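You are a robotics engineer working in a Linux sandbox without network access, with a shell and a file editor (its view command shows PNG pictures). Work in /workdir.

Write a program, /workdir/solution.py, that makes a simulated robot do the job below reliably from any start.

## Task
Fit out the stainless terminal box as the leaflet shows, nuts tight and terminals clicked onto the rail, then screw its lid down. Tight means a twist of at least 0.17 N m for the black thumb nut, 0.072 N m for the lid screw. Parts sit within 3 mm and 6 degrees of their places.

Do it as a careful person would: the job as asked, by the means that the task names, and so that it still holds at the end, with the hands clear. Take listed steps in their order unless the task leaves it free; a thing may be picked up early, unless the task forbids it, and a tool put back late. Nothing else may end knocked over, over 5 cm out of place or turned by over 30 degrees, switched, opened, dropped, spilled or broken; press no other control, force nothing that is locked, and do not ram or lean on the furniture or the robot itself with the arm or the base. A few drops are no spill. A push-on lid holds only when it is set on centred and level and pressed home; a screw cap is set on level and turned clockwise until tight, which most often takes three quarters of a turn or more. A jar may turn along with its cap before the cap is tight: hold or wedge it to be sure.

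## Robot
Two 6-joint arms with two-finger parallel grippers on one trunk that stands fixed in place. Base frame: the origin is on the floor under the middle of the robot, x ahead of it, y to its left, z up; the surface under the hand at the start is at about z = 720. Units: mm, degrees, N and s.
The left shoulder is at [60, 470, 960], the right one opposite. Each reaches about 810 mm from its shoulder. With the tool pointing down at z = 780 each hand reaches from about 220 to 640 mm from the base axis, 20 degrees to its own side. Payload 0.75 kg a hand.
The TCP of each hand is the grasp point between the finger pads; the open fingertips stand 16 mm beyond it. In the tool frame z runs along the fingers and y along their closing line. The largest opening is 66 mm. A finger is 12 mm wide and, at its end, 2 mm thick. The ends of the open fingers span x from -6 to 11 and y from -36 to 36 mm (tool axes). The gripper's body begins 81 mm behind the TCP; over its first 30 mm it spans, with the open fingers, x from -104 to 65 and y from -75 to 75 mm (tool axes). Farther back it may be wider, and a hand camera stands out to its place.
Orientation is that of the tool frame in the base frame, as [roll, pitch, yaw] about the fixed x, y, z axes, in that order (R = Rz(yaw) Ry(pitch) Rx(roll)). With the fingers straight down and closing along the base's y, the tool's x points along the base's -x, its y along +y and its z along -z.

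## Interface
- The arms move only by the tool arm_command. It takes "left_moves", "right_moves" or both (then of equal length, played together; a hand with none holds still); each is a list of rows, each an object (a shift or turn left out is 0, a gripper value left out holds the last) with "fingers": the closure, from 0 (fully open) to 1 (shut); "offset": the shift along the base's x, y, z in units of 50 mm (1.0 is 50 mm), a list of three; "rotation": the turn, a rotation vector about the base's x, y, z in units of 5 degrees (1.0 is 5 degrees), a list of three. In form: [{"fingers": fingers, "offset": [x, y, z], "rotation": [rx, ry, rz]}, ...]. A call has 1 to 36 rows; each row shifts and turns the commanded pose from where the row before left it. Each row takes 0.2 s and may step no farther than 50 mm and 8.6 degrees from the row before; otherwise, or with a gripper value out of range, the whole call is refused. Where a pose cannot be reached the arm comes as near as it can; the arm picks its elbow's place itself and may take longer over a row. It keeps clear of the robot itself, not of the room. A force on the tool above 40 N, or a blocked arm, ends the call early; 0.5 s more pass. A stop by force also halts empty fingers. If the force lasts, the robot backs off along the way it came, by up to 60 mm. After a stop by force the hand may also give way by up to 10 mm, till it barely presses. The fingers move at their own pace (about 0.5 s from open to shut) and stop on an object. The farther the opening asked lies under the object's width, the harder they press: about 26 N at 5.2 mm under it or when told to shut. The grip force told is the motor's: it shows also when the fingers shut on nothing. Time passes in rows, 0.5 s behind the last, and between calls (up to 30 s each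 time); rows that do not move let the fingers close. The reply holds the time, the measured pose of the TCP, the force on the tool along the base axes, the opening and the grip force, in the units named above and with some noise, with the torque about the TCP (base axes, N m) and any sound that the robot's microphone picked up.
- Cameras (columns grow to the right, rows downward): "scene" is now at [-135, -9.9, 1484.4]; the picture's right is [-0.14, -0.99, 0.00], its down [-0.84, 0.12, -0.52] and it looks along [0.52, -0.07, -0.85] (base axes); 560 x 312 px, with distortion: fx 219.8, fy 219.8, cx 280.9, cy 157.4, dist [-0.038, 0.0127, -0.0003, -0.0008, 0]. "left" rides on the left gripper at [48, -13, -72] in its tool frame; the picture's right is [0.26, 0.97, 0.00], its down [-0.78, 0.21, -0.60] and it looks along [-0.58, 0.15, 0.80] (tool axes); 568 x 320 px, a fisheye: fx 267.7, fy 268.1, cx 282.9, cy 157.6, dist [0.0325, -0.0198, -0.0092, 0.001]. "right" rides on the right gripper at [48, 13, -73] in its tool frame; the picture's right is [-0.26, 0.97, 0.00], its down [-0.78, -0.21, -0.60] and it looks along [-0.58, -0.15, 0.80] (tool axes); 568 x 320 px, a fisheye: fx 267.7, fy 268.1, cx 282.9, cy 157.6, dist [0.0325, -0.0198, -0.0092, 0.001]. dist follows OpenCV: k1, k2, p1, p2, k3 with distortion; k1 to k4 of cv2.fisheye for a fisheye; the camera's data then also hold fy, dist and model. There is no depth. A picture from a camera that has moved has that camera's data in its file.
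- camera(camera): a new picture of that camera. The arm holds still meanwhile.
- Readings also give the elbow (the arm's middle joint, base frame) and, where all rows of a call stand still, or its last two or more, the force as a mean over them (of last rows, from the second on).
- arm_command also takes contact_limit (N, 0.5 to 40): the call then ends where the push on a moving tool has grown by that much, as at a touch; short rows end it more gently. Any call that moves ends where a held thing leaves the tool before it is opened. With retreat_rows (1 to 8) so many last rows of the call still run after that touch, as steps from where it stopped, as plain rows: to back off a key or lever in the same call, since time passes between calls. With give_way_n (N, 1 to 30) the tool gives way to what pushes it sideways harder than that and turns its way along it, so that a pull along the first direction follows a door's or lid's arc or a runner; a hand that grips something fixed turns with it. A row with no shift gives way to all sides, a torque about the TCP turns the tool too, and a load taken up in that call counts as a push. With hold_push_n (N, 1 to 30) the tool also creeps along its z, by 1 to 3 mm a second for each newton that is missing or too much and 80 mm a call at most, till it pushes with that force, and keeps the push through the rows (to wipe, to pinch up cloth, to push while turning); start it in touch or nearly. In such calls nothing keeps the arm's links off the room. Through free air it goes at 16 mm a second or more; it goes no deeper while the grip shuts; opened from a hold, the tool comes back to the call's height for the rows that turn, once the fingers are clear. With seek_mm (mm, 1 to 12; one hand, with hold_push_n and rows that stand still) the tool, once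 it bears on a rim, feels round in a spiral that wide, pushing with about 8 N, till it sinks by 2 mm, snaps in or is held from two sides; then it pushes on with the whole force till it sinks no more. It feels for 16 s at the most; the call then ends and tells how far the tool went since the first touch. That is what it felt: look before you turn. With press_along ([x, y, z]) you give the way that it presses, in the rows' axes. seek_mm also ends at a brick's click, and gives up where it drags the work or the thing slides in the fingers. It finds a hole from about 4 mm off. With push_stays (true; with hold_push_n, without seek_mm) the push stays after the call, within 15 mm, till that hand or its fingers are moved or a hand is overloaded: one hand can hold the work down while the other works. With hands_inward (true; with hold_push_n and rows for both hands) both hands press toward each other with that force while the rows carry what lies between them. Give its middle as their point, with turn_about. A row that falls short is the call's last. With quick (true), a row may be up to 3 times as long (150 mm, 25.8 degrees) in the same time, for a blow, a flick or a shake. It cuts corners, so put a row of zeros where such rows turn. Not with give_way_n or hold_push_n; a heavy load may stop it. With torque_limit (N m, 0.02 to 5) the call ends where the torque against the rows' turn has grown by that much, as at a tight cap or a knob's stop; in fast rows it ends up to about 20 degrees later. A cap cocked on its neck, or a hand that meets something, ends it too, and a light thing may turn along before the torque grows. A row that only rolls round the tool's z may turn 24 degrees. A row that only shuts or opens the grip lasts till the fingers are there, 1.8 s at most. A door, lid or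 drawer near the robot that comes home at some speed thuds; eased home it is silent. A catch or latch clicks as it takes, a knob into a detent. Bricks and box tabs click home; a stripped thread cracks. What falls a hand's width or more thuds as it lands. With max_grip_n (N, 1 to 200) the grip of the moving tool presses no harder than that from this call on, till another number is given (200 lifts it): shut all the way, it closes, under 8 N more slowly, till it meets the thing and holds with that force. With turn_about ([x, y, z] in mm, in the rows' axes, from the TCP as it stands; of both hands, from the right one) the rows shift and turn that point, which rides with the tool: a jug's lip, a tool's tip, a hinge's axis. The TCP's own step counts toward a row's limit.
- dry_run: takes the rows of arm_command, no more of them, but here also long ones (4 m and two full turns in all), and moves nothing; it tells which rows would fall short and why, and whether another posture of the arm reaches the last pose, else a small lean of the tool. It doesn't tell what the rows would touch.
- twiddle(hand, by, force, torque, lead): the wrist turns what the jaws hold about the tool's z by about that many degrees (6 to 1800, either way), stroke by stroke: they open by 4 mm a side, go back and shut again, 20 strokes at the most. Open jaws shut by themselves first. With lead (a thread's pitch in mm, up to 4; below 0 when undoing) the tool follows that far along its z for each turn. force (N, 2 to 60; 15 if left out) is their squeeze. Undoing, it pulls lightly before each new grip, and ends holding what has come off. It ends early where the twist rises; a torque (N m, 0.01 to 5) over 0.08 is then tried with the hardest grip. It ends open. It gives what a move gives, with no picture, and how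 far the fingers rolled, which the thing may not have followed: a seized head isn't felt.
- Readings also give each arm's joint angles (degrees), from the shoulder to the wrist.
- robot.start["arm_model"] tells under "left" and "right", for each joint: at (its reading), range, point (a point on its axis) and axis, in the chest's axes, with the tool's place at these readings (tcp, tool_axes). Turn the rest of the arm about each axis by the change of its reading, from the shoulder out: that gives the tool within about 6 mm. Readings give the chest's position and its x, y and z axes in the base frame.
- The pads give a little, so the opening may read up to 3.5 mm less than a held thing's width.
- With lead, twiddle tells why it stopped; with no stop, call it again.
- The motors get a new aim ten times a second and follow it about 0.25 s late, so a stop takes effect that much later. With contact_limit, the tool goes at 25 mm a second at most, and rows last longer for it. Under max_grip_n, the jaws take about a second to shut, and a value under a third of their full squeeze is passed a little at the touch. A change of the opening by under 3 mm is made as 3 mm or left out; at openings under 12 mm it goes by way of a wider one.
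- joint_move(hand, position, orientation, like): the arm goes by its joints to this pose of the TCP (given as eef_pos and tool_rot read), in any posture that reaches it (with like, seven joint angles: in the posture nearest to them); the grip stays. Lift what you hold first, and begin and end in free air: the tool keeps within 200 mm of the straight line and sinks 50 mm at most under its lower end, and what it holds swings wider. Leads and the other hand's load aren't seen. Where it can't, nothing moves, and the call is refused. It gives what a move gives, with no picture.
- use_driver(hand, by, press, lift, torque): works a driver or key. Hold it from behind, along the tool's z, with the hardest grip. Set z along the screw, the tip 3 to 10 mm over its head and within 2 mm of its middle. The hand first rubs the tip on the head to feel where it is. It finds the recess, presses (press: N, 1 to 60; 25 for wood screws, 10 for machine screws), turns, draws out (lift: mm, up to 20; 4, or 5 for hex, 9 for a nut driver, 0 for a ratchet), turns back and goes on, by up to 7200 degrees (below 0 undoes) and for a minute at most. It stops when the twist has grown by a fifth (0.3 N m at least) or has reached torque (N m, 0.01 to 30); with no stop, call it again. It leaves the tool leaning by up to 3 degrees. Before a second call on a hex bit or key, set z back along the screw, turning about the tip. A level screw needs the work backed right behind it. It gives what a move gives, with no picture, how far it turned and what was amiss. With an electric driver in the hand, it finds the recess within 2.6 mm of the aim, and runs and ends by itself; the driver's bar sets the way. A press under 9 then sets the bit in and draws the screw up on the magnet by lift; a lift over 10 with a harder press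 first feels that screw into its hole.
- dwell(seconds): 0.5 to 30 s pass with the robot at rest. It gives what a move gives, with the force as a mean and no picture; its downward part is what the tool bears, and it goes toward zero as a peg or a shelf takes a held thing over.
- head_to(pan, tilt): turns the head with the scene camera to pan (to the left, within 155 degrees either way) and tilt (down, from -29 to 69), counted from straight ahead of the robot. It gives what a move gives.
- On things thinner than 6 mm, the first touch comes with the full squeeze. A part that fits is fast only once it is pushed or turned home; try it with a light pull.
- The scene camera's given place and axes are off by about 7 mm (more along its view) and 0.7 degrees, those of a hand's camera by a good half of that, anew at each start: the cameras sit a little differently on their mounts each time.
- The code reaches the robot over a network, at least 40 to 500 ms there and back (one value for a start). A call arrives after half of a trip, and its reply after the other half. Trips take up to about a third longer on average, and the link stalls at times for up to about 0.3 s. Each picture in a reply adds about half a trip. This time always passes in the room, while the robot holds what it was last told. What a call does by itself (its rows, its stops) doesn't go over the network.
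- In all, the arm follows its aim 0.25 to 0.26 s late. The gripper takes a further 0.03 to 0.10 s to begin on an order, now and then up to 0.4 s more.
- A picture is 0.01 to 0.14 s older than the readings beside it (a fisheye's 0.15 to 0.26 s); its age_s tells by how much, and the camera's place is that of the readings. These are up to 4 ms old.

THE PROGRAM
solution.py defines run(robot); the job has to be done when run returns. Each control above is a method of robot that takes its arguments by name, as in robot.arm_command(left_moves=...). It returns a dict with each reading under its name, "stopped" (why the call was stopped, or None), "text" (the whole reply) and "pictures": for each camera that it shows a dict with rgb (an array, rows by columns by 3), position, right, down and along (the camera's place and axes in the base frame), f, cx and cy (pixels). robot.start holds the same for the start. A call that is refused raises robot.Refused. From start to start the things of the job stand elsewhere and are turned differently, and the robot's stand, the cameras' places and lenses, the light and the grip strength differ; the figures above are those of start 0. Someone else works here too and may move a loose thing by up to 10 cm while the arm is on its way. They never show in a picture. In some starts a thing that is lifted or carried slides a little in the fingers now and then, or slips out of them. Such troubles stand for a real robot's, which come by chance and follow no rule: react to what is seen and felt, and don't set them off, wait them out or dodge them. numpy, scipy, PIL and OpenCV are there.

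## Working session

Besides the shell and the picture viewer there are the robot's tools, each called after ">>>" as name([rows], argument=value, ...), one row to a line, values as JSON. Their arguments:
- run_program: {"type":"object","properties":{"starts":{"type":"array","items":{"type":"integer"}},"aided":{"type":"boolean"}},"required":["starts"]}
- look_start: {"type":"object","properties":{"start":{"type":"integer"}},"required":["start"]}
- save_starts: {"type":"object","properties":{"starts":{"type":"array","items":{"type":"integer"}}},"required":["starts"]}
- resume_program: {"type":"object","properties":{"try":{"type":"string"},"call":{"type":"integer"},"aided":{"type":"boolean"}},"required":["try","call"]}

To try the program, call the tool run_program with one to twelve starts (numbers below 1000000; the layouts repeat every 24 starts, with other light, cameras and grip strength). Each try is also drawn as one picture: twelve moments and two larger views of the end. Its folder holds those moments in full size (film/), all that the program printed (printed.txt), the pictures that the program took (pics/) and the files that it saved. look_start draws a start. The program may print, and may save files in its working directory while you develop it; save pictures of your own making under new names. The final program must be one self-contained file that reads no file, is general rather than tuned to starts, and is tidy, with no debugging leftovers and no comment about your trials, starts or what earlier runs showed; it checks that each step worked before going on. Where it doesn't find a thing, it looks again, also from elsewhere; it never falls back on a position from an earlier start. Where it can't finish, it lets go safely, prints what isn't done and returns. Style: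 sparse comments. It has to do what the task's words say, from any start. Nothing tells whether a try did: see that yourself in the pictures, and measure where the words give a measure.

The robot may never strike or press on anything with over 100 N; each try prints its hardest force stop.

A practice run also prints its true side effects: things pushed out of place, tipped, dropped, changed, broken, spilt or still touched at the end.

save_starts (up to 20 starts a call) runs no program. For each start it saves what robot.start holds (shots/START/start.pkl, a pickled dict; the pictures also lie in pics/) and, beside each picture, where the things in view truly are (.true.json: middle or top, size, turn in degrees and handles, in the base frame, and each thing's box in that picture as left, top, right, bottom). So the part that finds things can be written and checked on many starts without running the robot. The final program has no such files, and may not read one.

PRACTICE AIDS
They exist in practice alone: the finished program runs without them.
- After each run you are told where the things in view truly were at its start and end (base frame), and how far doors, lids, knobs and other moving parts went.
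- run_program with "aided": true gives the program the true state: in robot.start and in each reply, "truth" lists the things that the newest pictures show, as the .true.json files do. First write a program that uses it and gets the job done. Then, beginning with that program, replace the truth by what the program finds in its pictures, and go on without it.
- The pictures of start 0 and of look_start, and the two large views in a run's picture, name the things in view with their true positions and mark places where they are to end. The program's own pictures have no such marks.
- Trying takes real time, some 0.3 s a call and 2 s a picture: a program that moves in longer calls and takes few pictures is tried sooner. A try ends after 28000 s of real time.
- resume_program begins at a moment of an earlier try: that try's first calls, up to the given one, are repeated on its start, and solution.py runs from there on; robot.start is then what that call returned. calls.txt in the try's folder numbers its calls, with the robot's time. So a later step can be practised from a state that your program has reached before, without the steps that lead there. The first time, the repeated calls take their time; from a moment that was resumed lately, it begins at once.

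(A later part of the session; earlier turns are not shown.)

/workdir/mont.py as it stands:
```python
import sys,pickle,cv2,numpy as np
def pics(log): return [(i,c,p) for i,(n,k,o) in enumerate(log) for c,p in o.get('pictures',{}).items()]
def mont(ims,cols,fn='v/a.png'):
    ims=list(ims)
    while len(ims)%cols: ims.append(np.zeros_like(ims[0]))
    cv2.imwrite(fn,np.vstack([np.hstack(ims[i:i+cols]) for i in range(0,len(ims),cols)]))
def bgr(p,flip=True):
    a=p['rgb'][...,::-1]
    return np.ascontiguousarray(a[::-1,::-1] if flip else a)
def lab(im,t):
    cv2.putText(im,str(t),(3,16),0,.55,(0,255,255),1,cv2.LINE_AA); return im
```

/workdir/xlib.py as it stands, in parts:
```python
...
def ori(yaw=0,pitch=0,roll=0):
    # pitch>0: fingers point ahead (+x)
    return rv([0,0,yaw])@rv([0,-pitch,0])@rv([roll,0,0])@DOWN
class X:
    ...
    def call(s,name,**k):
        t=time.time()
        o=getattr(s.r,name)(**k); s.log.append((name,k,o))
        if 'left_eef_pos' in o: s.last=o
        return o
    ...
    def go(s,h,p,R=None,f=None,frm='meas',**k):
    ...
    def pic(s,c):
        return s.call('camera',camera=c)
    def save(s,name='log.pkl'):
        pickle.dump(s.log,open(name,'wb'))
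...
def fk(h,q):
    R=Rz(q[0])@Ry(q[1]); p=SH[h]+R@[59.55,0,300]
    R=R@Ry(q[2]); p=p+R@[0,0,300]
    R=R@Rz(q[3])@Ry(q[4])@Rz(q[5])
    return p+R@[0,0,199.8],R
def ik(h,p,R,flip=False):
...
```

View /workdir/v/a.png

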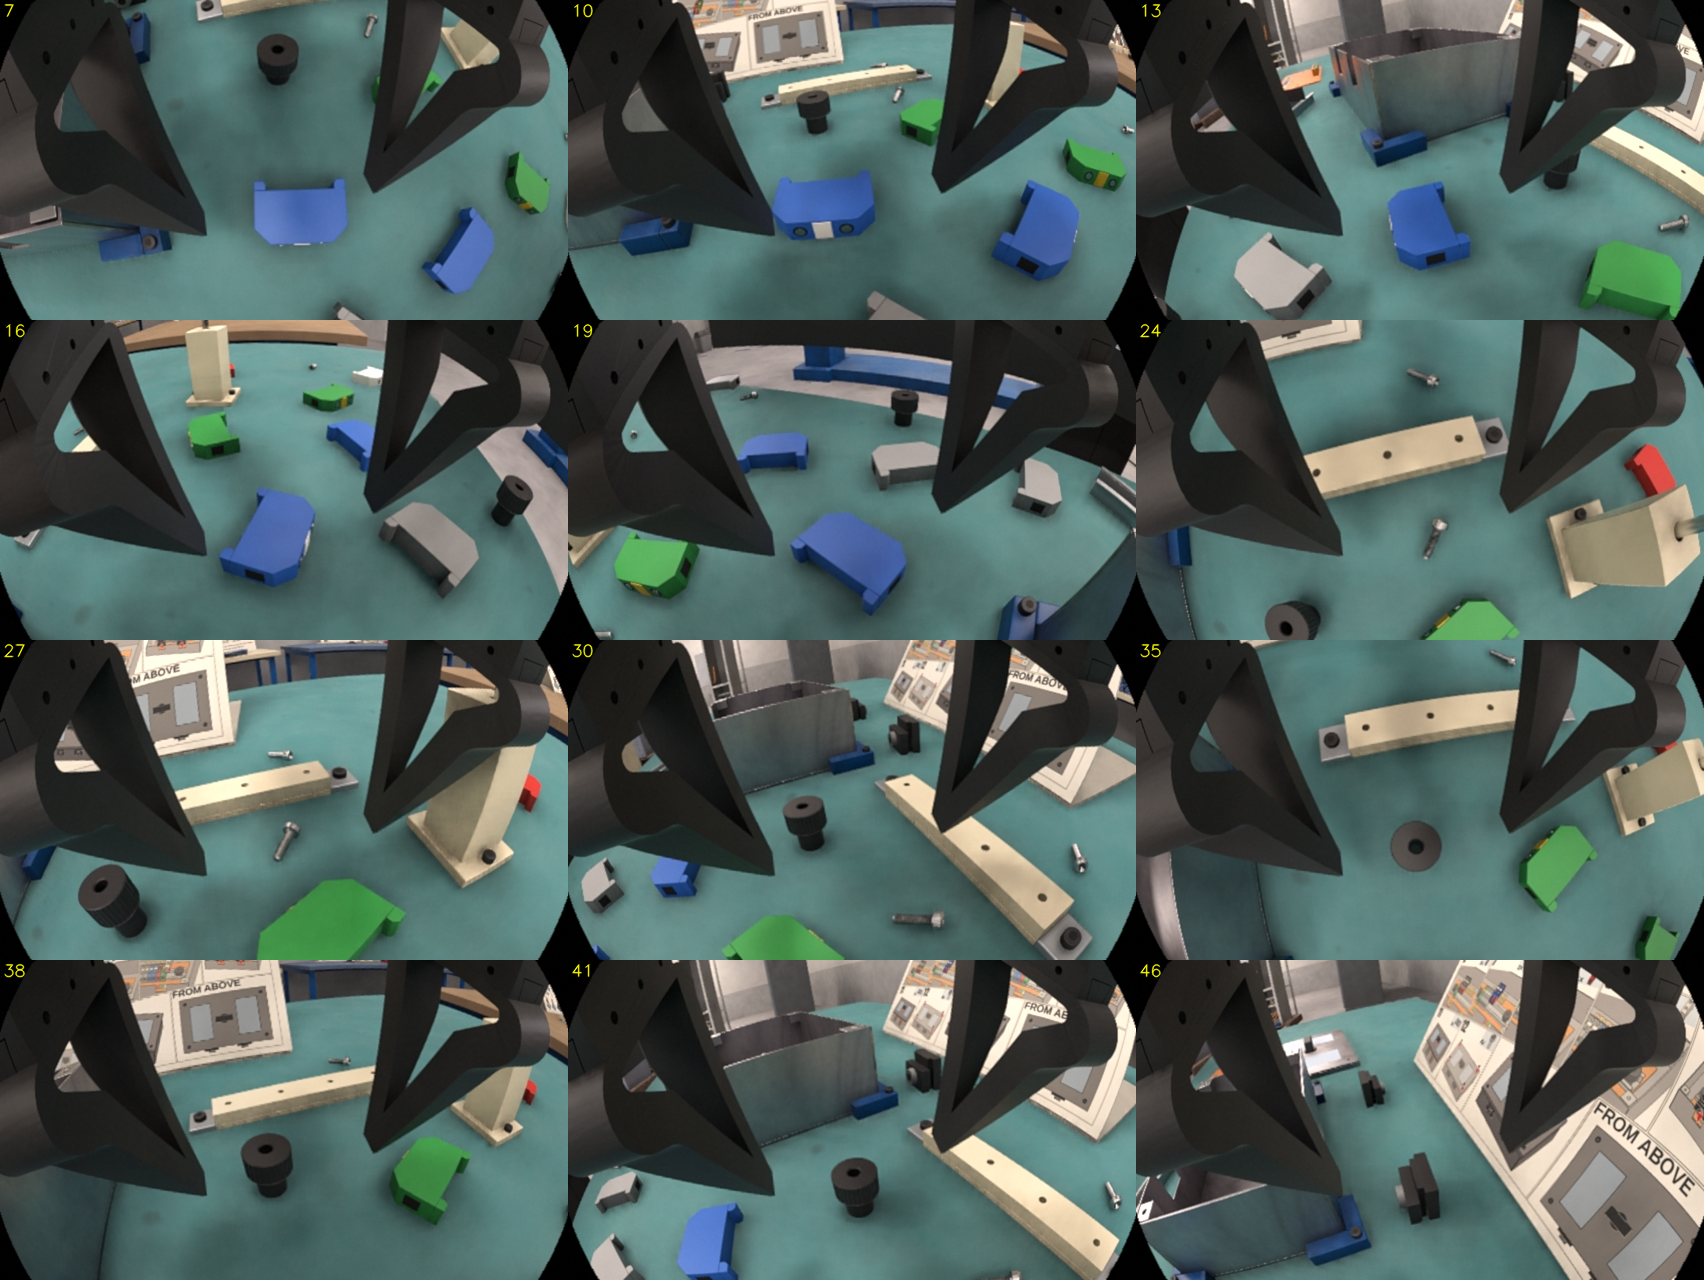

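View /workdir/v/b.png

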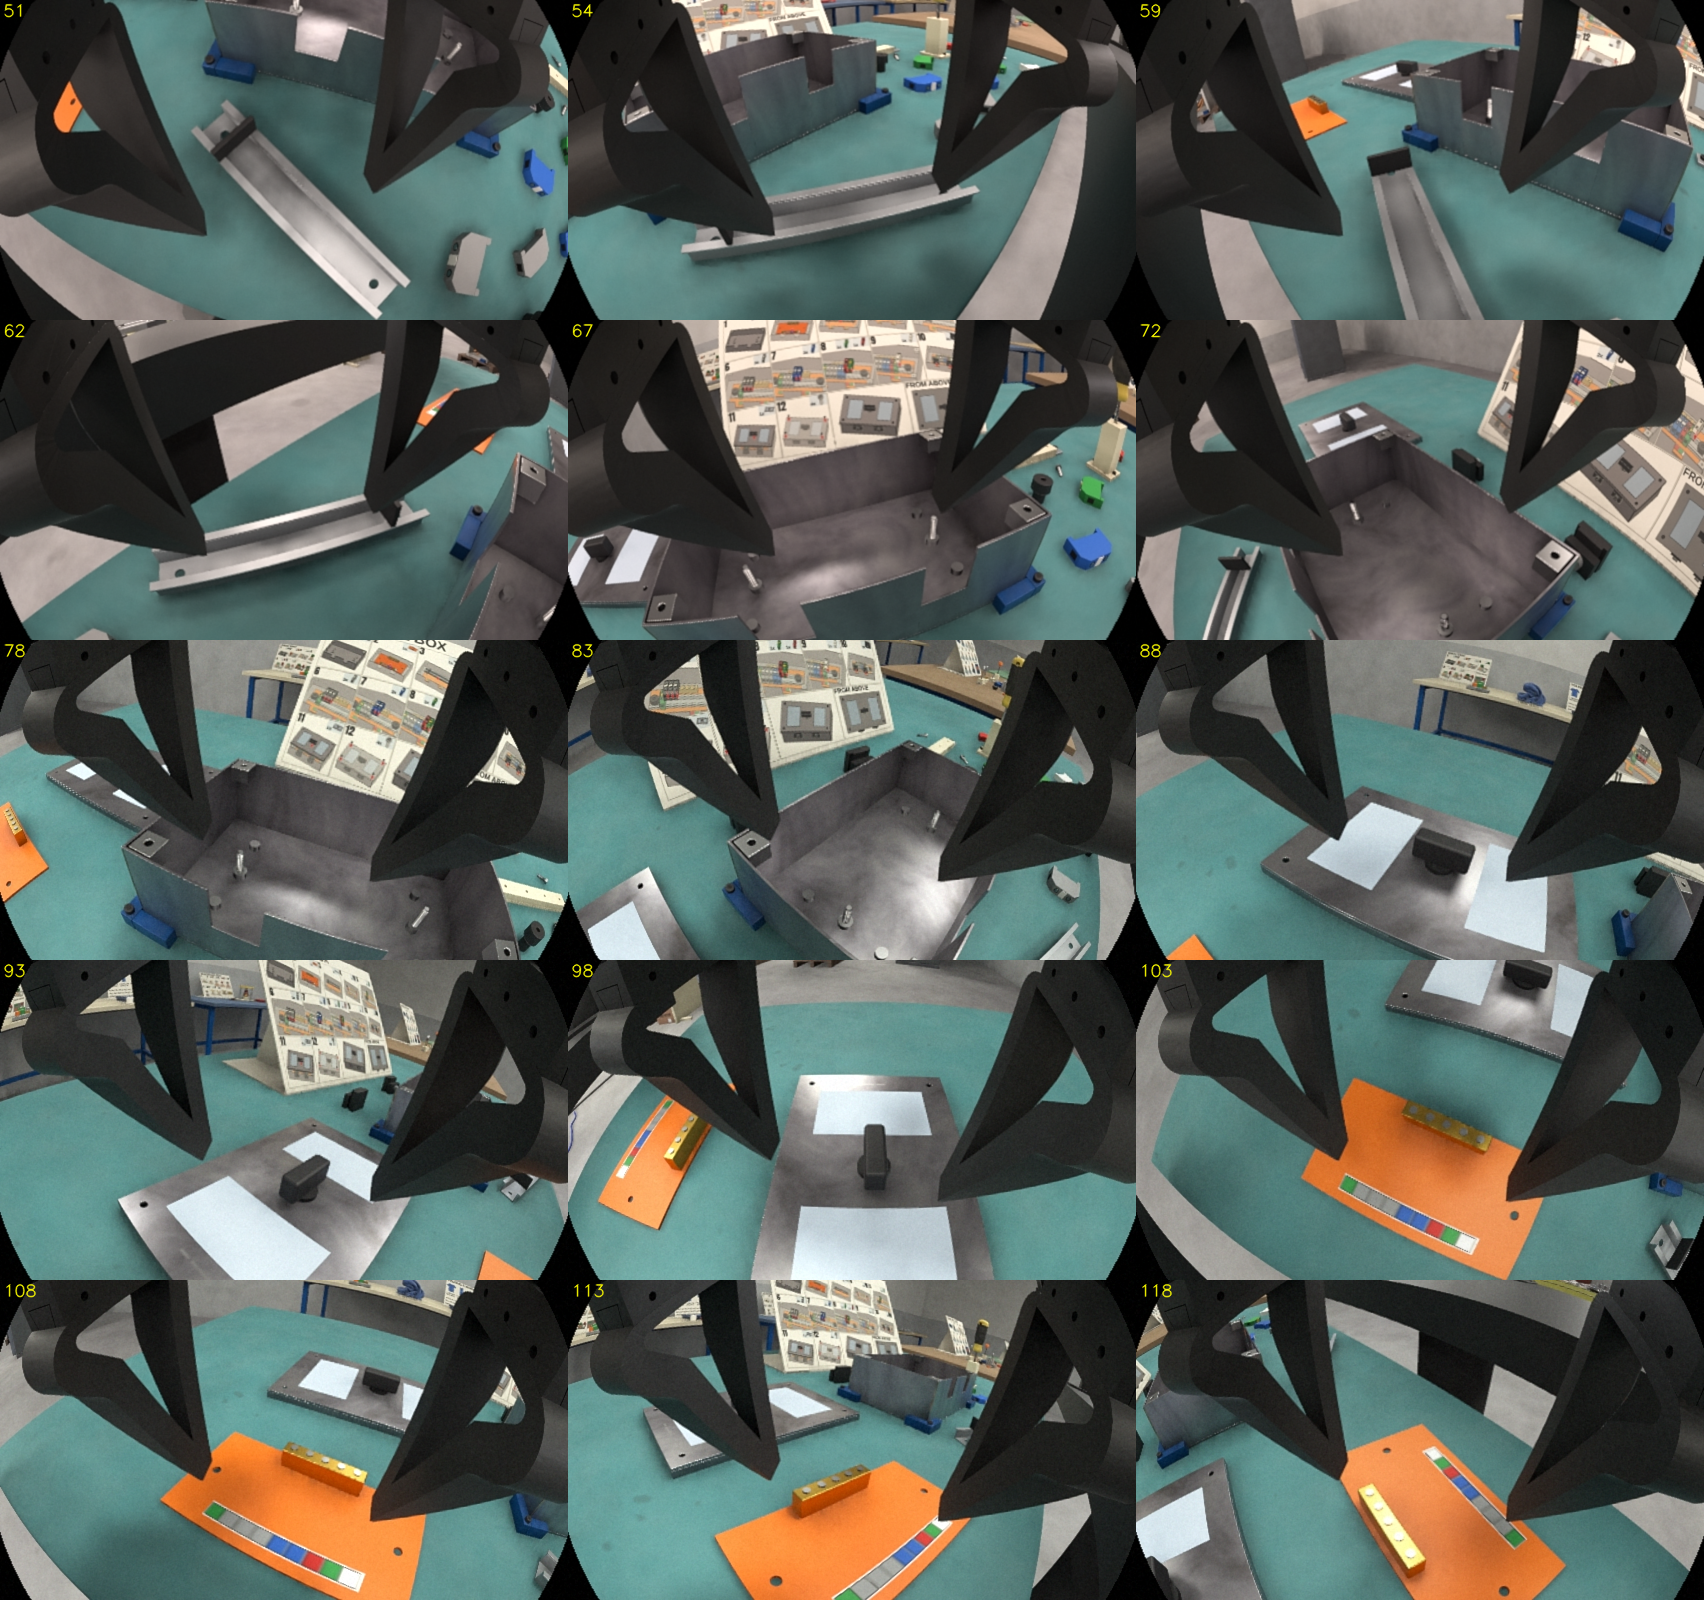

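```bash
cd /workdir && cat solution.py && cat t7.py && python3 -c "
import pickle
L=pickle.load(open('runs/006_start0/log.pkl','rb'))
for n,k,o in L[1:4]+L[-2:]:
    print(n,{a:b for a,b in o.items() if a not in('pictures',)})
p=L[0][2]['pictures']['right']; print({a:b for a,b in p.items() if a!='rgb'})
print(L[0][2]['arm_model'])
"
```

```text
import sys; sys.path.insert(0,'/workdir')
from xlib import *
def run(robot):
    x=X(robot); t0=time.time()
    x.go('left',[330,200,980],ori(0),frm='cmd')
    x.go('right',[330,-200,980],ori(0),frm='cmd')
    x.go('right',[330,-130,930],ori(90,40),frm='cmd')
    for yaw in (0,45,90,-45,-90):
        x.go('left',[330,80,880],ori(yaw),frm='cmd'); x.call('dwell',seconds=.5); x.pic('right')
    x.go('right',[330,-30,890],ori(90,40),frm='cmd')
    for yaw in (-90,0,90):
        x.go('left',[330,80,890],ori(yaw),frm='cmd'); x.call('dwell',seconds=.5); x.pic('right')
    x.go('left',[330,250,980],ori(0),frm='cmd')
    print('T',time.time()-t0,x.last['time'])
    h='right'
    x.go(h,[430,-150,900],ori(0),frm='cmd')
    x.go(h,[430,-150,850],ori(0),frm='cmd')
    for i in range(4): x.call('dwell',seconds=.5); print(x.last['time'],x.pose(h)[0],x.last['right_tool_rot'],x.last['right_ft_force'])
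    x.call('dwell',seconds=5); print(x.last['time'],x.pose(h)[0],x.last['right_tool_rot'],x.last['right_ft_force'])
    rng=np.random.default_rng(1)
    lag={1:np.radians([.45,.8,.4,.8,.4,.4]),-1:-np.radians([.45,.4,.8,.8,.4,.4])}
    for i in range(14):
        tp=np.array([430,-150,850])+rng.normal(size=3)*3; tR=rv(rng.normal(size=3))@ori(0); qt=ik(h,tp,tR)
        for k in range(3):
            q=ik(h,*x.pose(h)); d=qt-q
            s=np.sign(d)*(abs(d)>np.radians([.03,.03,.03,.15,.1,.15]))
            qc=np.where(s>0,qt+lag[1],np.where(s<0,qt+lag[-1],q+(lag[1]+lag[-1])/2))
            p,R=fk(h,qc); p0,R0=x.cmd[h]
            x.call('arm_command',right_moves=x.rows(p-p0,Rot.from_matrix(R@R0.T).as_rotvec(degrees=True))+[{}]*(i%2)); x.cmd[h]=(p,R)
            q1=ik(h,*x.pose(h))
            for j in range(6):
                if s[j] and (q1[j]-q[j])*s[j]>np.radians(.1): lag[int(s[j])][j]+=.6*(qc[j]-q1[j]-lag[int(s[j])][j])
                elif s[j] and (qt[j]-q1[j])*s[j]>0: lag[int(s[j])][j]+=.6*(qt[j]-q1[j])
            print('S',i,k,x.pose(h)[0]-tp,'want',np.degrees(d),'got',np.degrees(q1-q),'lag',np.degrees(qc-q1))
    print('T',time.time()-t0,x.last['time'])
    x.save()
from xlib import *
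from mont import *
ims=[]
for s in range(3):
    L=pickle.load(open(f'runs/006_start{s}/log.pkl','rb'))
    x=X(type('R',(),{'start':L[0][2]})); h='right'
    cmd=list(x.pose(h)); D=[]; 
    for i,(n,k,o) in enumerate(L):
        if n=='camera' or i==0: continue
        q0=ik(h,*x.pose(h)); c0=ik(h,*cmd)
        for r in k.get(h+'_moves',[]):
            cmd[0]=cmd[0]+np.array(r.get('offset',[0,0,0]))*50; cmd[1]=rv(np.array(r.get('rotation',[0,0,0]))*5)@cmd[1]
        x.last=o
        if i>len(L)-43: D.append((np.degrees(ik(h,*cmd)-q0),np.degrees(ik(h,*x.pose(h))-q0),len(k[h+'_moves'])))
    for j in range(6):
        im=np.full((280,280,3),255,np.uint8)
        for g in range(-3,4): cv2.line(im,(140+g*45,0),(140+g*45,280),(200,200,200)); cv2.line(im,(0,140+g*45),(280,140+g*45),(200,200,200))
        for a,b,n in D: cv2.circle(im,(int(140+45*b[j]),int(140-90*(a[j]-b[j]))),2,(0,0,255) if n==1 else (255,0,0),-1)
        cv2.rectangle(im,(0,0),(279,279),0); ims.append(im)
mont(ims,6)
L=pickle.load(open(f'runs/006_start0/log.pkl','rb'))
mont([lab((255*(bgr(p)/255)**.6).astype(np.uint8),i) for i,c,p in pics(L)[3:]],3,'v/b.png')
arm_command {'stopped': None, 'text': "time: 1.4\nleft_eef_pos: [329.9, 197.9, 981.8]\nleft_tool_rot: [179.9, -0.2, -179.8]\nleft_ft_force: [3.2, -4.0, -0.2]\nleft_torque: [0.02, -0.01, 0.05]\nleft_gripper_width: 66.1\nleft_grip_force: 0.1\nleft_joint angles: [45.2, 6.4, 0.0, 97.1, 0.1, 76.8, 45.3]\nleft_elbow: [125.0, 403.8, 1252.1]\nright_eef_pos: [354.3, -222.5, 1029.7]\nright_tool_rot: [-179.3, -0.7, -180.0]\nright_ft_force: [1.7, 1.6, 1.0]\nright_torque: [-0.02, 0.07, 0.02]\nright_gripper_width: 66.1\nright_grip_force: 0.1\nright_joint angles: [40.1, 5.6, 0.0, 88.8, -0.1, 86.5, 40.0]\nright_elbow: [127.9, -413.0, 1253.1]\nleft joints allow a turn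 about the tool's z of: [220.0, -130.0]\nchest position: [-0.0, 0.0, 960.1]\nchest axes: [[1.0, 0.0, 0.0], [0.0, 1.0, 0.0], [0.0, 0.0, 1.0]]\nhead pan, tilt: [-7.8, 58.4]", 'time': 1.4, 'left_eef_pos': [329.9, 197.9, 981.8], 'left_tool_rot': [179.9, -0.2, -179.8], 'left_ft_force': [3.2, -4.0, -0.2], 'left_torque': [0.02, -0.01, 0.05], 'left_gripper_width': 66.1, 'left_grip_force': 0.1, 'left_joint angles': [45.2, 6.4, 0.0, 97.1, 0.1, 76.8, 45.3], 'left_elbow': [125.0, 403.8, 1252.1], 'right_eef_pos': [354.3, -222.5, 1029.7], 'right_tool_rot': [-179.3, -0.7, -180.0], 'right_ft_force': [1.7, 1.6, 1.0], 'right_torque': [-0.02, 0.07, 0.02], 'right_gripper_width': 66.1, 'right_grip_force': 0.1, 'right_joint angles': [40.1, 5.6, 0.0, 88.8, -0.1, 86.5, 40.0], 'right_elbow': [127.9, -413.0, 1253.1], "left joints allow a turn about the tool's z of": [220.0, -130.0], 'chest position': [-0.0, 0.0, 960.1], 'chest axes': [[1.0, 0.0, 0.0], [0.0, 1.0, 0.0], [0.0, 0.0, 1.0]], 'head pan, tilt': [-7.8, 58.4]}
arm_command {'stopped': None, 'text': "time: 2.4\nleft_eef_pos: [328.7, 198.6, 981.2]\nleft_tool_rot: [179.9, -0.3, -179.9]\nleft_ft_force: [3.4, -4.7, 0.1]\nleft_torque: [0.06, 0.01, 0.07]\nleft_gripper_width: 66.1\nleft_grip_force: 0.0\nleft_joint angles: [45.2, 6.2, 0.0, 97.4, 0.2, 76.7, 45.2]\nleft_elbow: [125.0, 405.0, 1252.1]\nright_eef_pos: [331.2, -200.7, 984.3]\nright_tool_rot: [179.8, 0.3, -179.7]\nright_ft_force: [0.9, 0.7, 2.8]\nright_torque: [-0.04, 0.0, 0.07]\nright_gripper_width: 66.1\nright_grip_force: 0.1\nright_joint angles: [44.8, 5.7, 0.0, 97.6, -0.1, 76.5, 44.5]\nright_elbow: [123.1, -406.9, 1253.0]\nright joints allow a turn about the tool's z of: [130.0, -220.0]\nchest position: [-0.0, 0.0, 960.1]\nchest axes: [[1.0, 0.0, 0.0], [0.0, 1.0, 0.0], [0.0, 0.0, 1.0]]\nhead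 pan, tilt: [-7.8, 58.4]", 'time': 2.4, 'left_eef_pos': [328.7, 198.6, 981.2], 'left_tool_rot': [179.9, -0.3, -179.9], 'left_ft_force': [3.4, -4.7, 0.1], 'left_torque': [0.06, 0.01, 0.07], 'left_gripper_width': 66.1, 'left_grip_force': 0.0, 'left_joint angles': [45.2, 6.2, 0.0, 97.4, 0.2, 76.7, 45.2], 'left_elbow': [125.0, 405.0, 1252.1], 'right_eef_pos': [331.2, -200.7, 984.3], 'right_tool_rot': [179.8, 0.3, -179.7], 'right_ft_force': [0.9, 0.7, 2.8], 'right_torque': [-0.04, 0.0, 0.07], 'right_gripper_width': 66.1, 'right_grip_force': 0.1, 'right_joint angles': [44.8, 5.7, 0.0, 97.6, -0.1, 76.5, 44.5], 'right_elbow': [123.1, -406.9, 1253.0], "right joints allow a turn about the tool's z of": [130.0, -220.0], 'chest position': [-0.0, 0.0, 960.1], 'chest axes': [[1.0, 0.0, 0.0], [0.0, 1.0, 0.0], [0.0, 0.0, 1.0]], 'head pan, tilt': [-7.8, 58.4]}
arm_command {'stopped': None, 'text': "time: 5.5\nleft_eef_pos: [328.6, 198.9, 981.2]\nleft_tool_rot: [179.9, -0.4, -179.9]\nleft_ft_force: [2.8, -4.2, 0.3]\nleft_torque: [0.06, 0.06, 0.05]\nleft_gripper_width: 66.1\nleft_grip_force: 0.0\nleft_joint angles: [45.2, 6.2, 0.0, 97.5, 0.2, 76.7, 45.2]\nleft_elbow: [123.9, 405.1, 1252.0]\nright_eef_pos: [327.4, -129.8, 933.1]\nright_tool_rot: [178.7, 40.1, -90.2]\nright_ft_force: [-2.0, 0.2, 1.7]\nright_torque: [-0.01, -0.04, -0.04]\nright_gripper_width: 66.1\nright_grip_force: 0.1\nright_joint angles: [37.9, 6.6, 0.0, 116.8, 50.5, 42.4, -86.8]\nright_elbow: [133.9, -411.9, 1251.0]\nright joints allow a turn about the tool's z of: [260.0, -80.0]\nchest position: [-0.0, 0.0, 960.1]\nchest axes: [[1.0, 0.0, 0.0], [0.0, 1.0, 0.0], [0.0, 0.0, 1.0]]\nhead pan, tilt: [-7.8, 58.4]", 'time': 5.5, 'left_eef_pos': [328.6, 198.9, 981.2], 'left_tool_rot': [179.9, -0.4, -179.9], 'left_ft_force': [2.8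, -4.2, 0.3], 'left_torque': [0.06, 0.06, 0.05], 'left_gripper_width': 66.1, 'left_grip_force': 0.0, 'left_joint angles': [45.2, 6.2, 0.0, 97.5, 0.2, 76.7, 45.2], 'left_elbow': [123.9, 405.1, 1252.0], 'right_eef_pos': [327.4, -129.8, 933.1], 'right_tool_rot': [178.7, 40.1, -90.2], 'right_ft_force': [-2.0, 0.2, 1.7], 'right_torque': [-0.01, -0.04, -0.04], 'right_gripper_width': 66.1, 'right_grip_force': 0.1, 'right_joint angles': [37.9, 6.6, 0.0, 116.8, 50.5, 42.4, -86.8], 'right_elbow': [133.9, -411.9, 1251.0], "right joints allow a turn about the tool's z of": [260.0, -80.0], 'chest position': [-0.0, 0.0, 960.1], 'chest axes': [[1.0, 0.0, 0.0], [0.0, 1.0, 0.0], [0.0, 0.0, 1.0]], 'head pan, tilt': [-7.8, 58.4]}
arm_command {'stopped': None, 'text': "time: 86.1\nleft_eef_pos: [328.3, 250.5, 982.6]\nleft_tool_rot: [-179.8, 0.1, -179.8]\nleft_ft_force: [0.8, -1.5, -0.8]\nleft_torque: [0.02, -0.01, 0.02]\nleft_gripper_width: 66.1\nleft_grip_force: 0.1\nleft_joint angles: [39.2, -0.6, 0.0, 105.7, 0.2, 74.7, 39.3]\nleft_elbow: [104.0, 434.1, 1261.4]\nright_eef_pos: [430.6, -150.7, 853.1]\nright_tool_rot: [179.5, 1.8, 178.7]\nright_ft_force: [-1.4, -2.8, 0.7]\nright_torque: [-0.04, 0.08, 0.03]\nright_gripper_width: 66.1\nright_grip_force: 0.1\nright_joint angles: [41.1, 32.6, 0.0, 82.6, -0.9, 63.1, 42.7]\nright_elbow: [220.2, -330.9, 1180.9]\nright joints allow a turn about the tool's z of: [130.0, -210.0]\nchest position: [-0.0, 0.0, 960.1]\nchest axes: [[1.0, 0.0, 0.0], [0.0, 1.0, 0.0], [0.0, 0.0, 1.0]]\nhead pan, tilt: [-7.8, 58.4]", 'time': 86.1, 'left_eef_pos': [328.3, 250.5, 982.6], 'left_tool_rot': [-179.8, 0.1, -179.8], 'left_ft_force': [0.8, -1.5, -0.8], 'left_torque': [0.02, -0.01, 0.02], 'left_gripper_width': 66.1, 'left_grip_force': 0.1, 'left_joint angles': [39.2,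 -0.6, 0.0, 105.7, 0.2, 74.7, 39.3], 'left_elbow': [104.0, 434.1, 1261.4], 'right_eef_pos': [430.6, -150.7, 853.1], 'right_tool_rot': [179.5, 1.8, 178.7], 'right_ft_force': [-1.4, -2.8, 0.7], 'right_torque': [-0.04, 0.08, 0.03], 'right_gripper_width': 66.1, 'right_grip_force': 0.1, 'right_joint angles': [41.1, 32.6, 0.0, 82.6, -0.9, 63.1, 42.7], 'right_elbow': [220.2, -330.9, 1180.9], "right joints allow a turn about the tool's z of": [130.0, -210.0], 'chest position': [-0.0, 0.0, 960.1], 'chest axes': [[1.0, 0.0, 0.0], [0.0, 1.0, 0.0], [0.0, 0.0, 1.0]], 'head pan, tilt': [-7.8, 58.4]}
arm_command {'stopped': None, 'text': "time: 87.1\nleft_eef_pos: [328.3, 250.5, 982.6]\nleft_tool_rot: [-179.8, 0.1, -179.8]\nleft_ft_force: [0.9, -1.0, 0.4]\nleft_torque: [0.0, 0.0, 0.02]\nleft_gripper_width: 66.1\nleft_grip_force: 0.1\nleft_joint angles: [39.2, -0.6, 0.0, 105.7, 0.2, 74.7, 39.3]\nleft_elbow: [104.0, 434.1, 1261.4]\nright_eef_pos: [427.0, -152.6, 850.3]\nright_tool_rot: [-180.0, 1.3, 178.6]\nright_ft_force: [0.7, 0.3, 1.5]\nright_torque: [0.04, -0.05, 0.08]\nright_gripper_width: 66.1\nright_grip_force: 0.1\nright_joint angles: [41.2, 32.7, 0.0, 83.2, -0.9, 63.3, 42.9]\nright_elbow: [219.1, -329.8, 1179.9]\nright joints allow a turn about the tool's z of: [130.0, -210.0]\nchest position: [-0.0, 0.0, 960.1]\nchest axes: [[1.0, 0.0, 0.0], [0.0, 1.0, 0.0], [0.0, 0.0, 1.0]]\nhead pan, tilt: [-7.8, 58.4]", 'time': 87.1, 'left_eef_pos': [328.3, 250.5, 982.6], 'left_tool_rot': [-179.8, 0.1, -179.8], 'left_ft_force': [0.9, -1.0, 0.4], 'left_torque': [0.0, 0.0, 0.02], 'left_gripper_width': 66.1, 'left_grip_force': 0.1, 'left_joint angles': [39.2, -0.6, 0.0, 105.7, 0.2, 74.7, 39.3], 'left_elbow': [104.0, 434.1, 1261.4], 'right_eef_pos': [427.0, -152.6, 850.3], 'right_tool_rot': [-180.0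, 1.3, 178.6], 'right_ft_force': [0.7, 0.3, 1.5], 'right_torque': [0.04, -0.05, 0.08], 'right_gripper_width': 66.1, 'right_grip_force': 0.1, 'right_joint angles': [41.2, 32.7, 0.0, 83.2, -0.9, 63.3, 42.9], 'right_elbow': [219.1, -329.8, 1179.9], "right joints allow a turn about the tool's z of": [130.0, -210.0], 'chest position': [-0.0, 0.0, 960.1], 'chest axes': [[1.0, 0.0, 0.0], [0.0, 1.0, 0.0], [0.0, 0.0, 1.0]], 'head pan, tilt': [-7.8, 58.4]}
{'position': array([ 306.4, -209.1, 1103.8]), 'right': array([ 0.2551,  0.9667, -0.0179]), 'down': array([ 0.7851, -0.1964,  0.5874]), 'along': array([ 0.5643, -0.1639, -0.8091]), 'f': 267.7, 'cx': 282.9, 'cy': 157.6, 'fy': 268.1, 'dist': array([ 0.0325, -0.0198, -0.0092,  0.001 ]), 'model': 'fisheye', 'age_s': 0.163}
{'left': {'at': [54.02, 27.17, 0.0, 59.94, 0.08, 94.22, 53.77], 'range': [[-175.0, 175.0], [-104.0, 70.0], [0.0, 0.0], [2.0, 178.0], [-175.0, 175.0], [-105.0, 126.0], [-175.0, 175.0]], 'point': [[60.0, 470.0, -48.1], [60.0, 470.0, 0.0], [60.0, 470.0, 0.0], [171.6, 316.3, 239.7], [289.0, 154.7, 249.8], [347.7, 73.8, 254.9], [346.1, 75.7, 150.1]], 'axis': [[0.0, 0.0, -1.0], [0.8092, 0.5876, 0.0], [0.0, 0.0, 0.0], [0.8092, 0.5876, 0.0], [-0.5868, 0.8081, -0.0505], [0.8092, 0.5875, -0.0013], [0.0147, -0.0179, 0.9997]], 'slides': [False, False, False, False, False, False, False], 'tcp': [344.8, 77.4, 55.2], 'tool_axes': [[-0.9999, 0.0035, 0.0139], [0.0037, 0.9998, 0.0179], [-0.0139, 0.0179, -0.9997]]}, 'right': {'at': [40.12, 5.63, 0.0, 88.8, -0.03, 86.74, 40.04], 'range': [[-175.0, 175.0], [-104.0, 70.0], [0.0, 0.0], [2.0, 178.0], [-175.0, 175.0], [-105.0, 126.0], [-175.0, 175.0]], 'point': [[60.0, -470.0, -48.0], [60.0, -470.0, 0.0], [60.0, -470.0, 0.0], [127.8, -412.9, 292.7], [280.3, -284.4, 277.3], [356.6, -220.1,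 269.5], [354.9, -221.5, 164.8]], 'axis': [[0.0, 0.0, 1.0], [-0.6443, 0.7647, 0.0], [0.0, 0.0, 0.0], [-0.6443, 0.7647, 0.0], [0.7625, 0.6424, -0.0773], [-0.6444, 0.7647, -0.0005], [-0.0154, -0.0136, -0.9998]], 'slides': [False, False, False, False, False, False, False], 'tcp': [353.6, -222.8, 69.8], 'tool_axes': [[-0.9999, -0.0004, 0.0146], [-0.0006, 0.9999, -0.0136], [-0.0146, -0.0136, -0.9998]]}}
```

```bash
cd /workdir && python3 -c "
from mont import *
L=pickle.load(open('runs/004_start0/log.pkl','rb'))
P=pics(L)[3:]
mont([lab(bgr(p),i) for i,c,p in P[:9]],3,'v/a.png')
"
```

```text
(no output)
```

View /workdir/v/a.png

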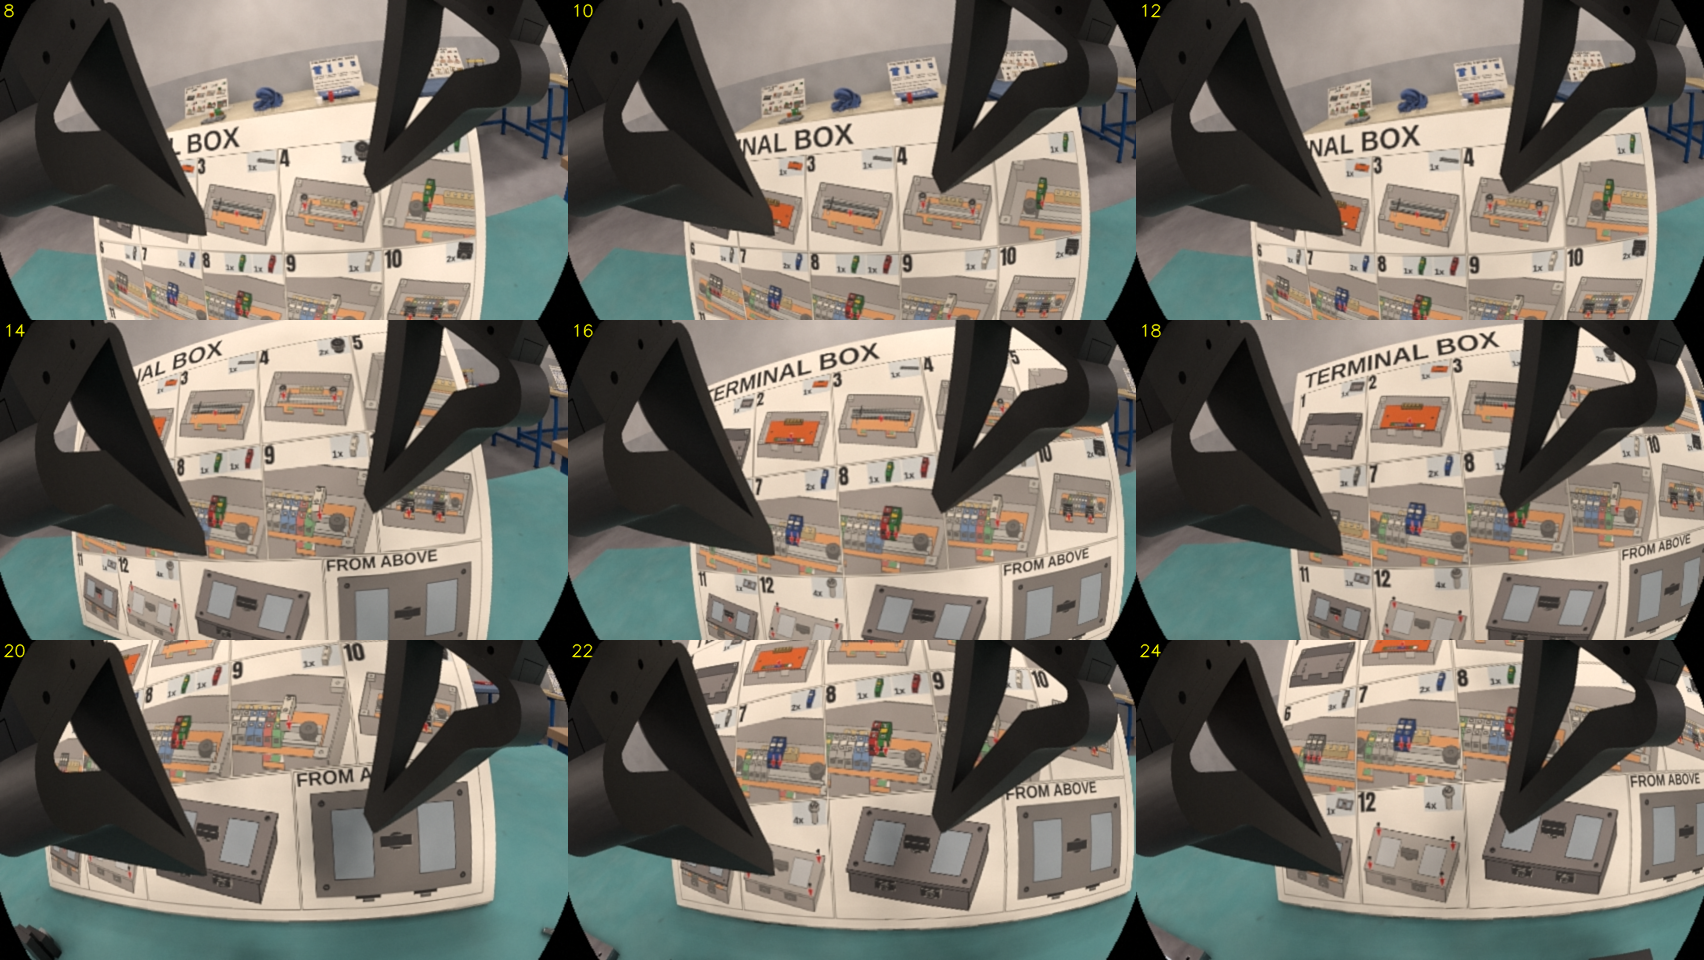

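```bash
cd /workdir && cat > solution.py <<'E'
import sys; sys.path.insert(0,'/workdir')
from xlib import *
H=('left','right')
def run(robot):
    x=X(robot); rec=[]
    def send(seq,tag):
        mv={}
        for h in H:
            rows=[]
            for q in seq:
                p,R=fk(h,q[h]); p0,R0=x.cmd[h]
                rows.append({'offset':list(map(float,(p-p0)/50)),'rotation':list(map(float,Rot.from_matrix(R@R0.T).as_rotvec(degrees=True)/5))}); x.cmd[h]=(p,R)
            mv[h+'_moves']=rows
        o=x.call('arm_command',**mv); rec.append((tag,seq,{k:v for k,v in o.items() if k!='text'}))
    def dwell(t):
        o=x.call('dwell',seconds=t); rec.append(('dwell',[],{k:v for k,v in o.items() if k!='text'}))
    x.go('left',[330,200,990],ori(0),frm='cmd'); x.go('right',[330,-200,990],ori(0),frm='cmd')
    x.go('left',[300,150,900],ori(0),frm='cmd'); x.go('right',[300,-150,900],ori(0),frm='cmd')
    for f in (0,.25,.5,.75,1):
        x.call('arm_command',left_moves=[{'fingers':f}]*4,right_moves=[{'fingers':f}]*4); x.pic('left'); x.pic('right')
    x.call('arm_command',left_moves=[{'fingers':0}]*3,right_moves=[{'fingers':0}]*3)
    rng=np.random.default_rng(1)
    for PL,PR in ((([460,150,880],ori(-40,40)),([430,-120,860],ori(0))),(([300,250,800],ori(30,0)),([480,-110,870],ori(90,40)))):
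        x.go('left',*PL,frm='cmd'); x.go('right',*PR,frm='cmd')
        q0={h:ik(h,*x.cmd[h]) for h in H}
        at=lambda d:{h:q0[h]+np.radians(d) for h in H}
        send([at(-1.5*np.ones(6))]*2,'pre'); send([at(np.ones(6)*.5)],'step')
        for t in (.5,.5,.5,1,2,4,8): dwell(t)
        for d in np.r_[np.arange(.35,-1.8,-.15),np.arange(-1.6,.7,.15)]: send([at(np.ones(6)*d)],'stair')
        for i in range(40):
            d=rng.normal(size=6)*np.array([.5,.9,.7,.5,.5,.5]); n=1+i%3
            send([at(d)]*n+([at(np.zeros(6))] if i%2 else []),'pulse')
        for i in range(10):
            d=rng.normal(size=6)*1.2; a=np.array([.5,1,.8,.5,.5,.5])
            send([at(d)]+[at(d+a*k) for k in (1,-.9,.8,-.7,.6,-.5,.4,-.3)]+[at(d)],'dither')
    pickle.dump(rec,open('rec.pkl','wb')); x.save()
E
```

```text
(no output)
```

>>> run_program(starts=[0,7])

```text
start 0: the program ran to its end; ended at 255 s after 204 calls; force stops 0; side effects: none; picture: runs/007_start0/film.png
truly, at the start (base frame, mm): mounting plate middle [332.0, 290.0, 730.0], turned -96.0 degrees; terminal rail middle [292.0, -21.0, 737.0], turned -120.0 degrees; cable entry middle [613.0, 12.0, 737.0], turned 84.0 degrees; cable entry middle [597.0, -160.0, 737.0], turned -101.0 degrees; stainless lid middle [546.0, 254.0, 738.0], turned -92.0 degrees; black thumb nut middle [231.0, -281.0, 734.0], turned 161.0 degrees; black thumb nut middle [469.0, -269.0, 734.0], turned -42.0 degrees; green terminal middle [439.0, -349.0, 726.0], turned 27.0 degrees; grey terminal middle [281.0, -165.0, 726.0], turned 86.0 degrees; grey terminal middle [299.0, -256.0, 726.0], turned -145.0 degrees; grey terminal middle [212.0, -548.0, 726.0], turned -169.0 degrees; blue terminal middle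 [380.0, -258.0, 726.0], turned 166.0 degrees; blue terminal middle [325.0, -349.0, 726.0], turned -151.0 degrees; fuse terminal middle [488.0, -517.0, 726.0], turned -72.0 degrees; green terminal middle [343.0, -435.0, 726.0], turned 135.0 degrees; end stop middle [283.0, -523.0, 726.0], turned 142.0 degrees
truly, at the end (base frame, mm): mounting plate middle [332.0, 290.0, 730.0], turned -96.0 degrees; terminal rail middle [292.0, -21.0, 737.0], turned -120.0 degrees; cable entry middle [613.0, 12.0, 737.0], turned 84.0 degrees; cable entry middle [597.0, -160.0, 737.0], turned -101.0 degrees; stainless lid middle [546.0, 254.0, 738.0], turned -92.0 degrees; black thumb nut middle [231.0, -281.0, 734.0], turned 161.0 degrees; black thumb nut middle [469.0, -269.0, 734.0], turned -42.0 degrees; green terminal middle [439.0, -349.0, 726.0], turned 27.0 degrees; grey terminal middle [281.0, -165.0, 726.0], turned 86.0 degrees; grey terminal middle [299.0, -256.0, 726.0], turned -145.0 degrees; blue terminal middle [380.0, -258.0, 726.0], turned 166.0 degrees; blue terminal middle [325.0, -349.0, 726.0], turned -151.0 degrees; fuse terminal middle [488.0, -517.0, 726.0], turned -72.0 degrees; green terminal middle [343.0, -435.0, 726.0], turned 135.0 degrees; end stop middle [283.0, -523.0, 726.0], turned 142.0 degrees; lid screw middle [598.0, -368.0, 723.0], turned -20.0 degrees
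left go [330. 200. 990.] err [ 0.3 -2.5  1.5] [0.1 0.2 0.1] F [3.3, -4.0, 0.0] None [] t 1.4
right go [ 330. -200.  990.] err [ 1.4 -0.8  1.4] [-0.1 -0.   0.3] F [3.8, 2.7, 0.9] None [] t 2.4
left go [300. 150. 900.] err [1.  0.6 9.3] [-0.7 -0.3  0.1] F [0.3, -0.8, 1.6] None [] t 3.5
right go [ 300. -150.  900.] err [ 1.4 -1.1  5.9] [ 0.5 -0.5  0.2] F [0.8, 1.5, 1.5] None [] t 4.7
left go [460. 150. 880.] err [-2.6  0.   6. ] [-0.27  0.63 -1.11] F [0.6, -0.4, 1.5] None [] t 16.8
right go [ 430. -120.  860.] err [-5.3 -3.6 -1.5] [-0.3  0.3 -0.1] F [-5.8, -5.0, 0.6] None [] t 18.2
left go [300. 250. 800.] err [-1.8  0.6  5.2] [ 0.22 -0.79 -0.7 ] F [2.5, -1.2, -2.0] None [] t 136.4
right go [ 480. -110.  870.] err [-5.1 -2.3 -3.6] [-0.29  1.69  0.51] F [-6.1, -2.6, 0.9] None [] t 139.6

start 7: the program ran to its end; ended at 282 s after 204 calls; force stops 0; side effects: none; picture: runs/007_start7/film.png
truly, at the start (base frame, mm): mounting plate middle [305.0, 346.0, 730.0], turned -85.0 degrees; terminal rail middle [292.0, 102.0, 737.0], turned -86.0 degrees; cable entry middle [392.0, -132.0, 737.0], turned 109.0 degrees; cable entry middle [321.0, -187.0, 737.0], turned -94.0 degrees; stainless lid middle [496.0, 368.0, 738.0], turned -72.0 degrees; black thumb nut middle [332.0, -115.0, 734.0], turned 53.0 degrees; black thumb nut middle [355.0, 160.0, 734.0], turned 146.0 degrees; green terminal middle [709.0, -310.0, 726.0], turned 172.0 degrees; grey terminal middle [353.0, -249.0, 726.0], turned -88.0 degrees; grey terminal middle [253.0, -55.0, 726.0], turned -36.0 degrees; grey terminal middle [426.0, -439.0, 726.0], turned 75.0 degrees; blue terminal middle [595.0, -35.0, 726.0], turned -133.0 degrees; blue terminal middle [291.0, -355.0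, 726.0], turned 30.0 degrees; fuse terminal middle [223.0, -141.0, 726.0], turned 10.0 degrees; green terminal middle [368.0, -326.0, 726.0], turned 120.0 degrees; end stop middle [601.0, 99.0, 726.0], turned 24.0 degrees
truly, at the end (base frame, mm): mounting plate middle [283.0, 425.0, 730.0], turned -86.0 degrees; terminal rail middle [292.0, 102.0, 737.0], turned -86.0 degrees; cable entry middle [392.0, -132.0, 737.0], turned 109.0 degrees; cable entry middle [321.0, -187.0, 737.0], turned -94.0 degrees; stainless lid middle [496.0, 368.0, 738.0], turned -72.0 degrees; black thumb nut middle [332.0, -115.0, 734.0], turned 53.0 degrees; black thumb nut middle [355.0, 160.0, 734.0], turned 146.0 degrees; green terminal middle [709.0, -310.0, 726.0], turned 172.0 degrees; grey terminal middle [353.0, -249.0, 726.0], turned -88.0 degrees; grey terminal middle [253.0, -55.0, 726.0], turned -36.0 degrees; grey terminal middle [426.0, -439.0, 726.0], turned 75.0 degrees; blue terminal middle [595.0, -35.0, 726.0], turned -133.0 degrees; blue terminal middle [291.0, -355.0, 726.0], turned 30.0 degrees; fuse terminal middle [223.0, -141.0, 726.0], turned 10.0 degrees; green terminal middle [368.0, -326.0, 726.0], turned 120.0 degrees; end stop middle [601.0, 99.0, 726.0], turned 24.0 degrees
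left go [330. 200. 990.] err [-0.7 -2.6 -1.2] [0.2 0.2 0.1] F [3.5, -4.8, 0.3] None [] t 1.3
right go [ 330. -200.  990.] err [-0.1 -0.5 -1.1] [-0.3  0.6 -0.3] F [3.8, 4.6, 0.3] None [] t 2.7
left go [300. 150. 900.] err [0.9 1.6 6.5] [-0.6 -0.5 -0. ] F [0.4, 0.1, 1.8] None [] t 4.0
right go [ 300. -150.  900.] err [-1.1 -2.2  6.1] [ 0.7 -0.1  0.1] F [1.3, 1.3, 1.7] None [] t 5.3
left go [460. 150. 880.] err [-3.5 -0.3  2.1] [-0.08  0.86 -0.81] F [-0.7, -0.2, 2.2] None [] t 20.3
right go [ 430. -120.  860.] err [-6.1 -3.2 -3.2] [ 0.   0.4 -0.4] F [-5.4, -4.9, -0.4] None [] t 21.8
left go [300. 250. 800.] err [-0.7 -0.1  3.9] [ 0.22 -0.79 -1.1 ] F [2.0, -2.2, -1.0] None [] t 151.9
right go [ 480. -110.  870.] err [-7.  -1.4 -2.4] [-0.58  2.01  0.76] F [-5.9, -3.2, 1.4] None [] t 155.2
```

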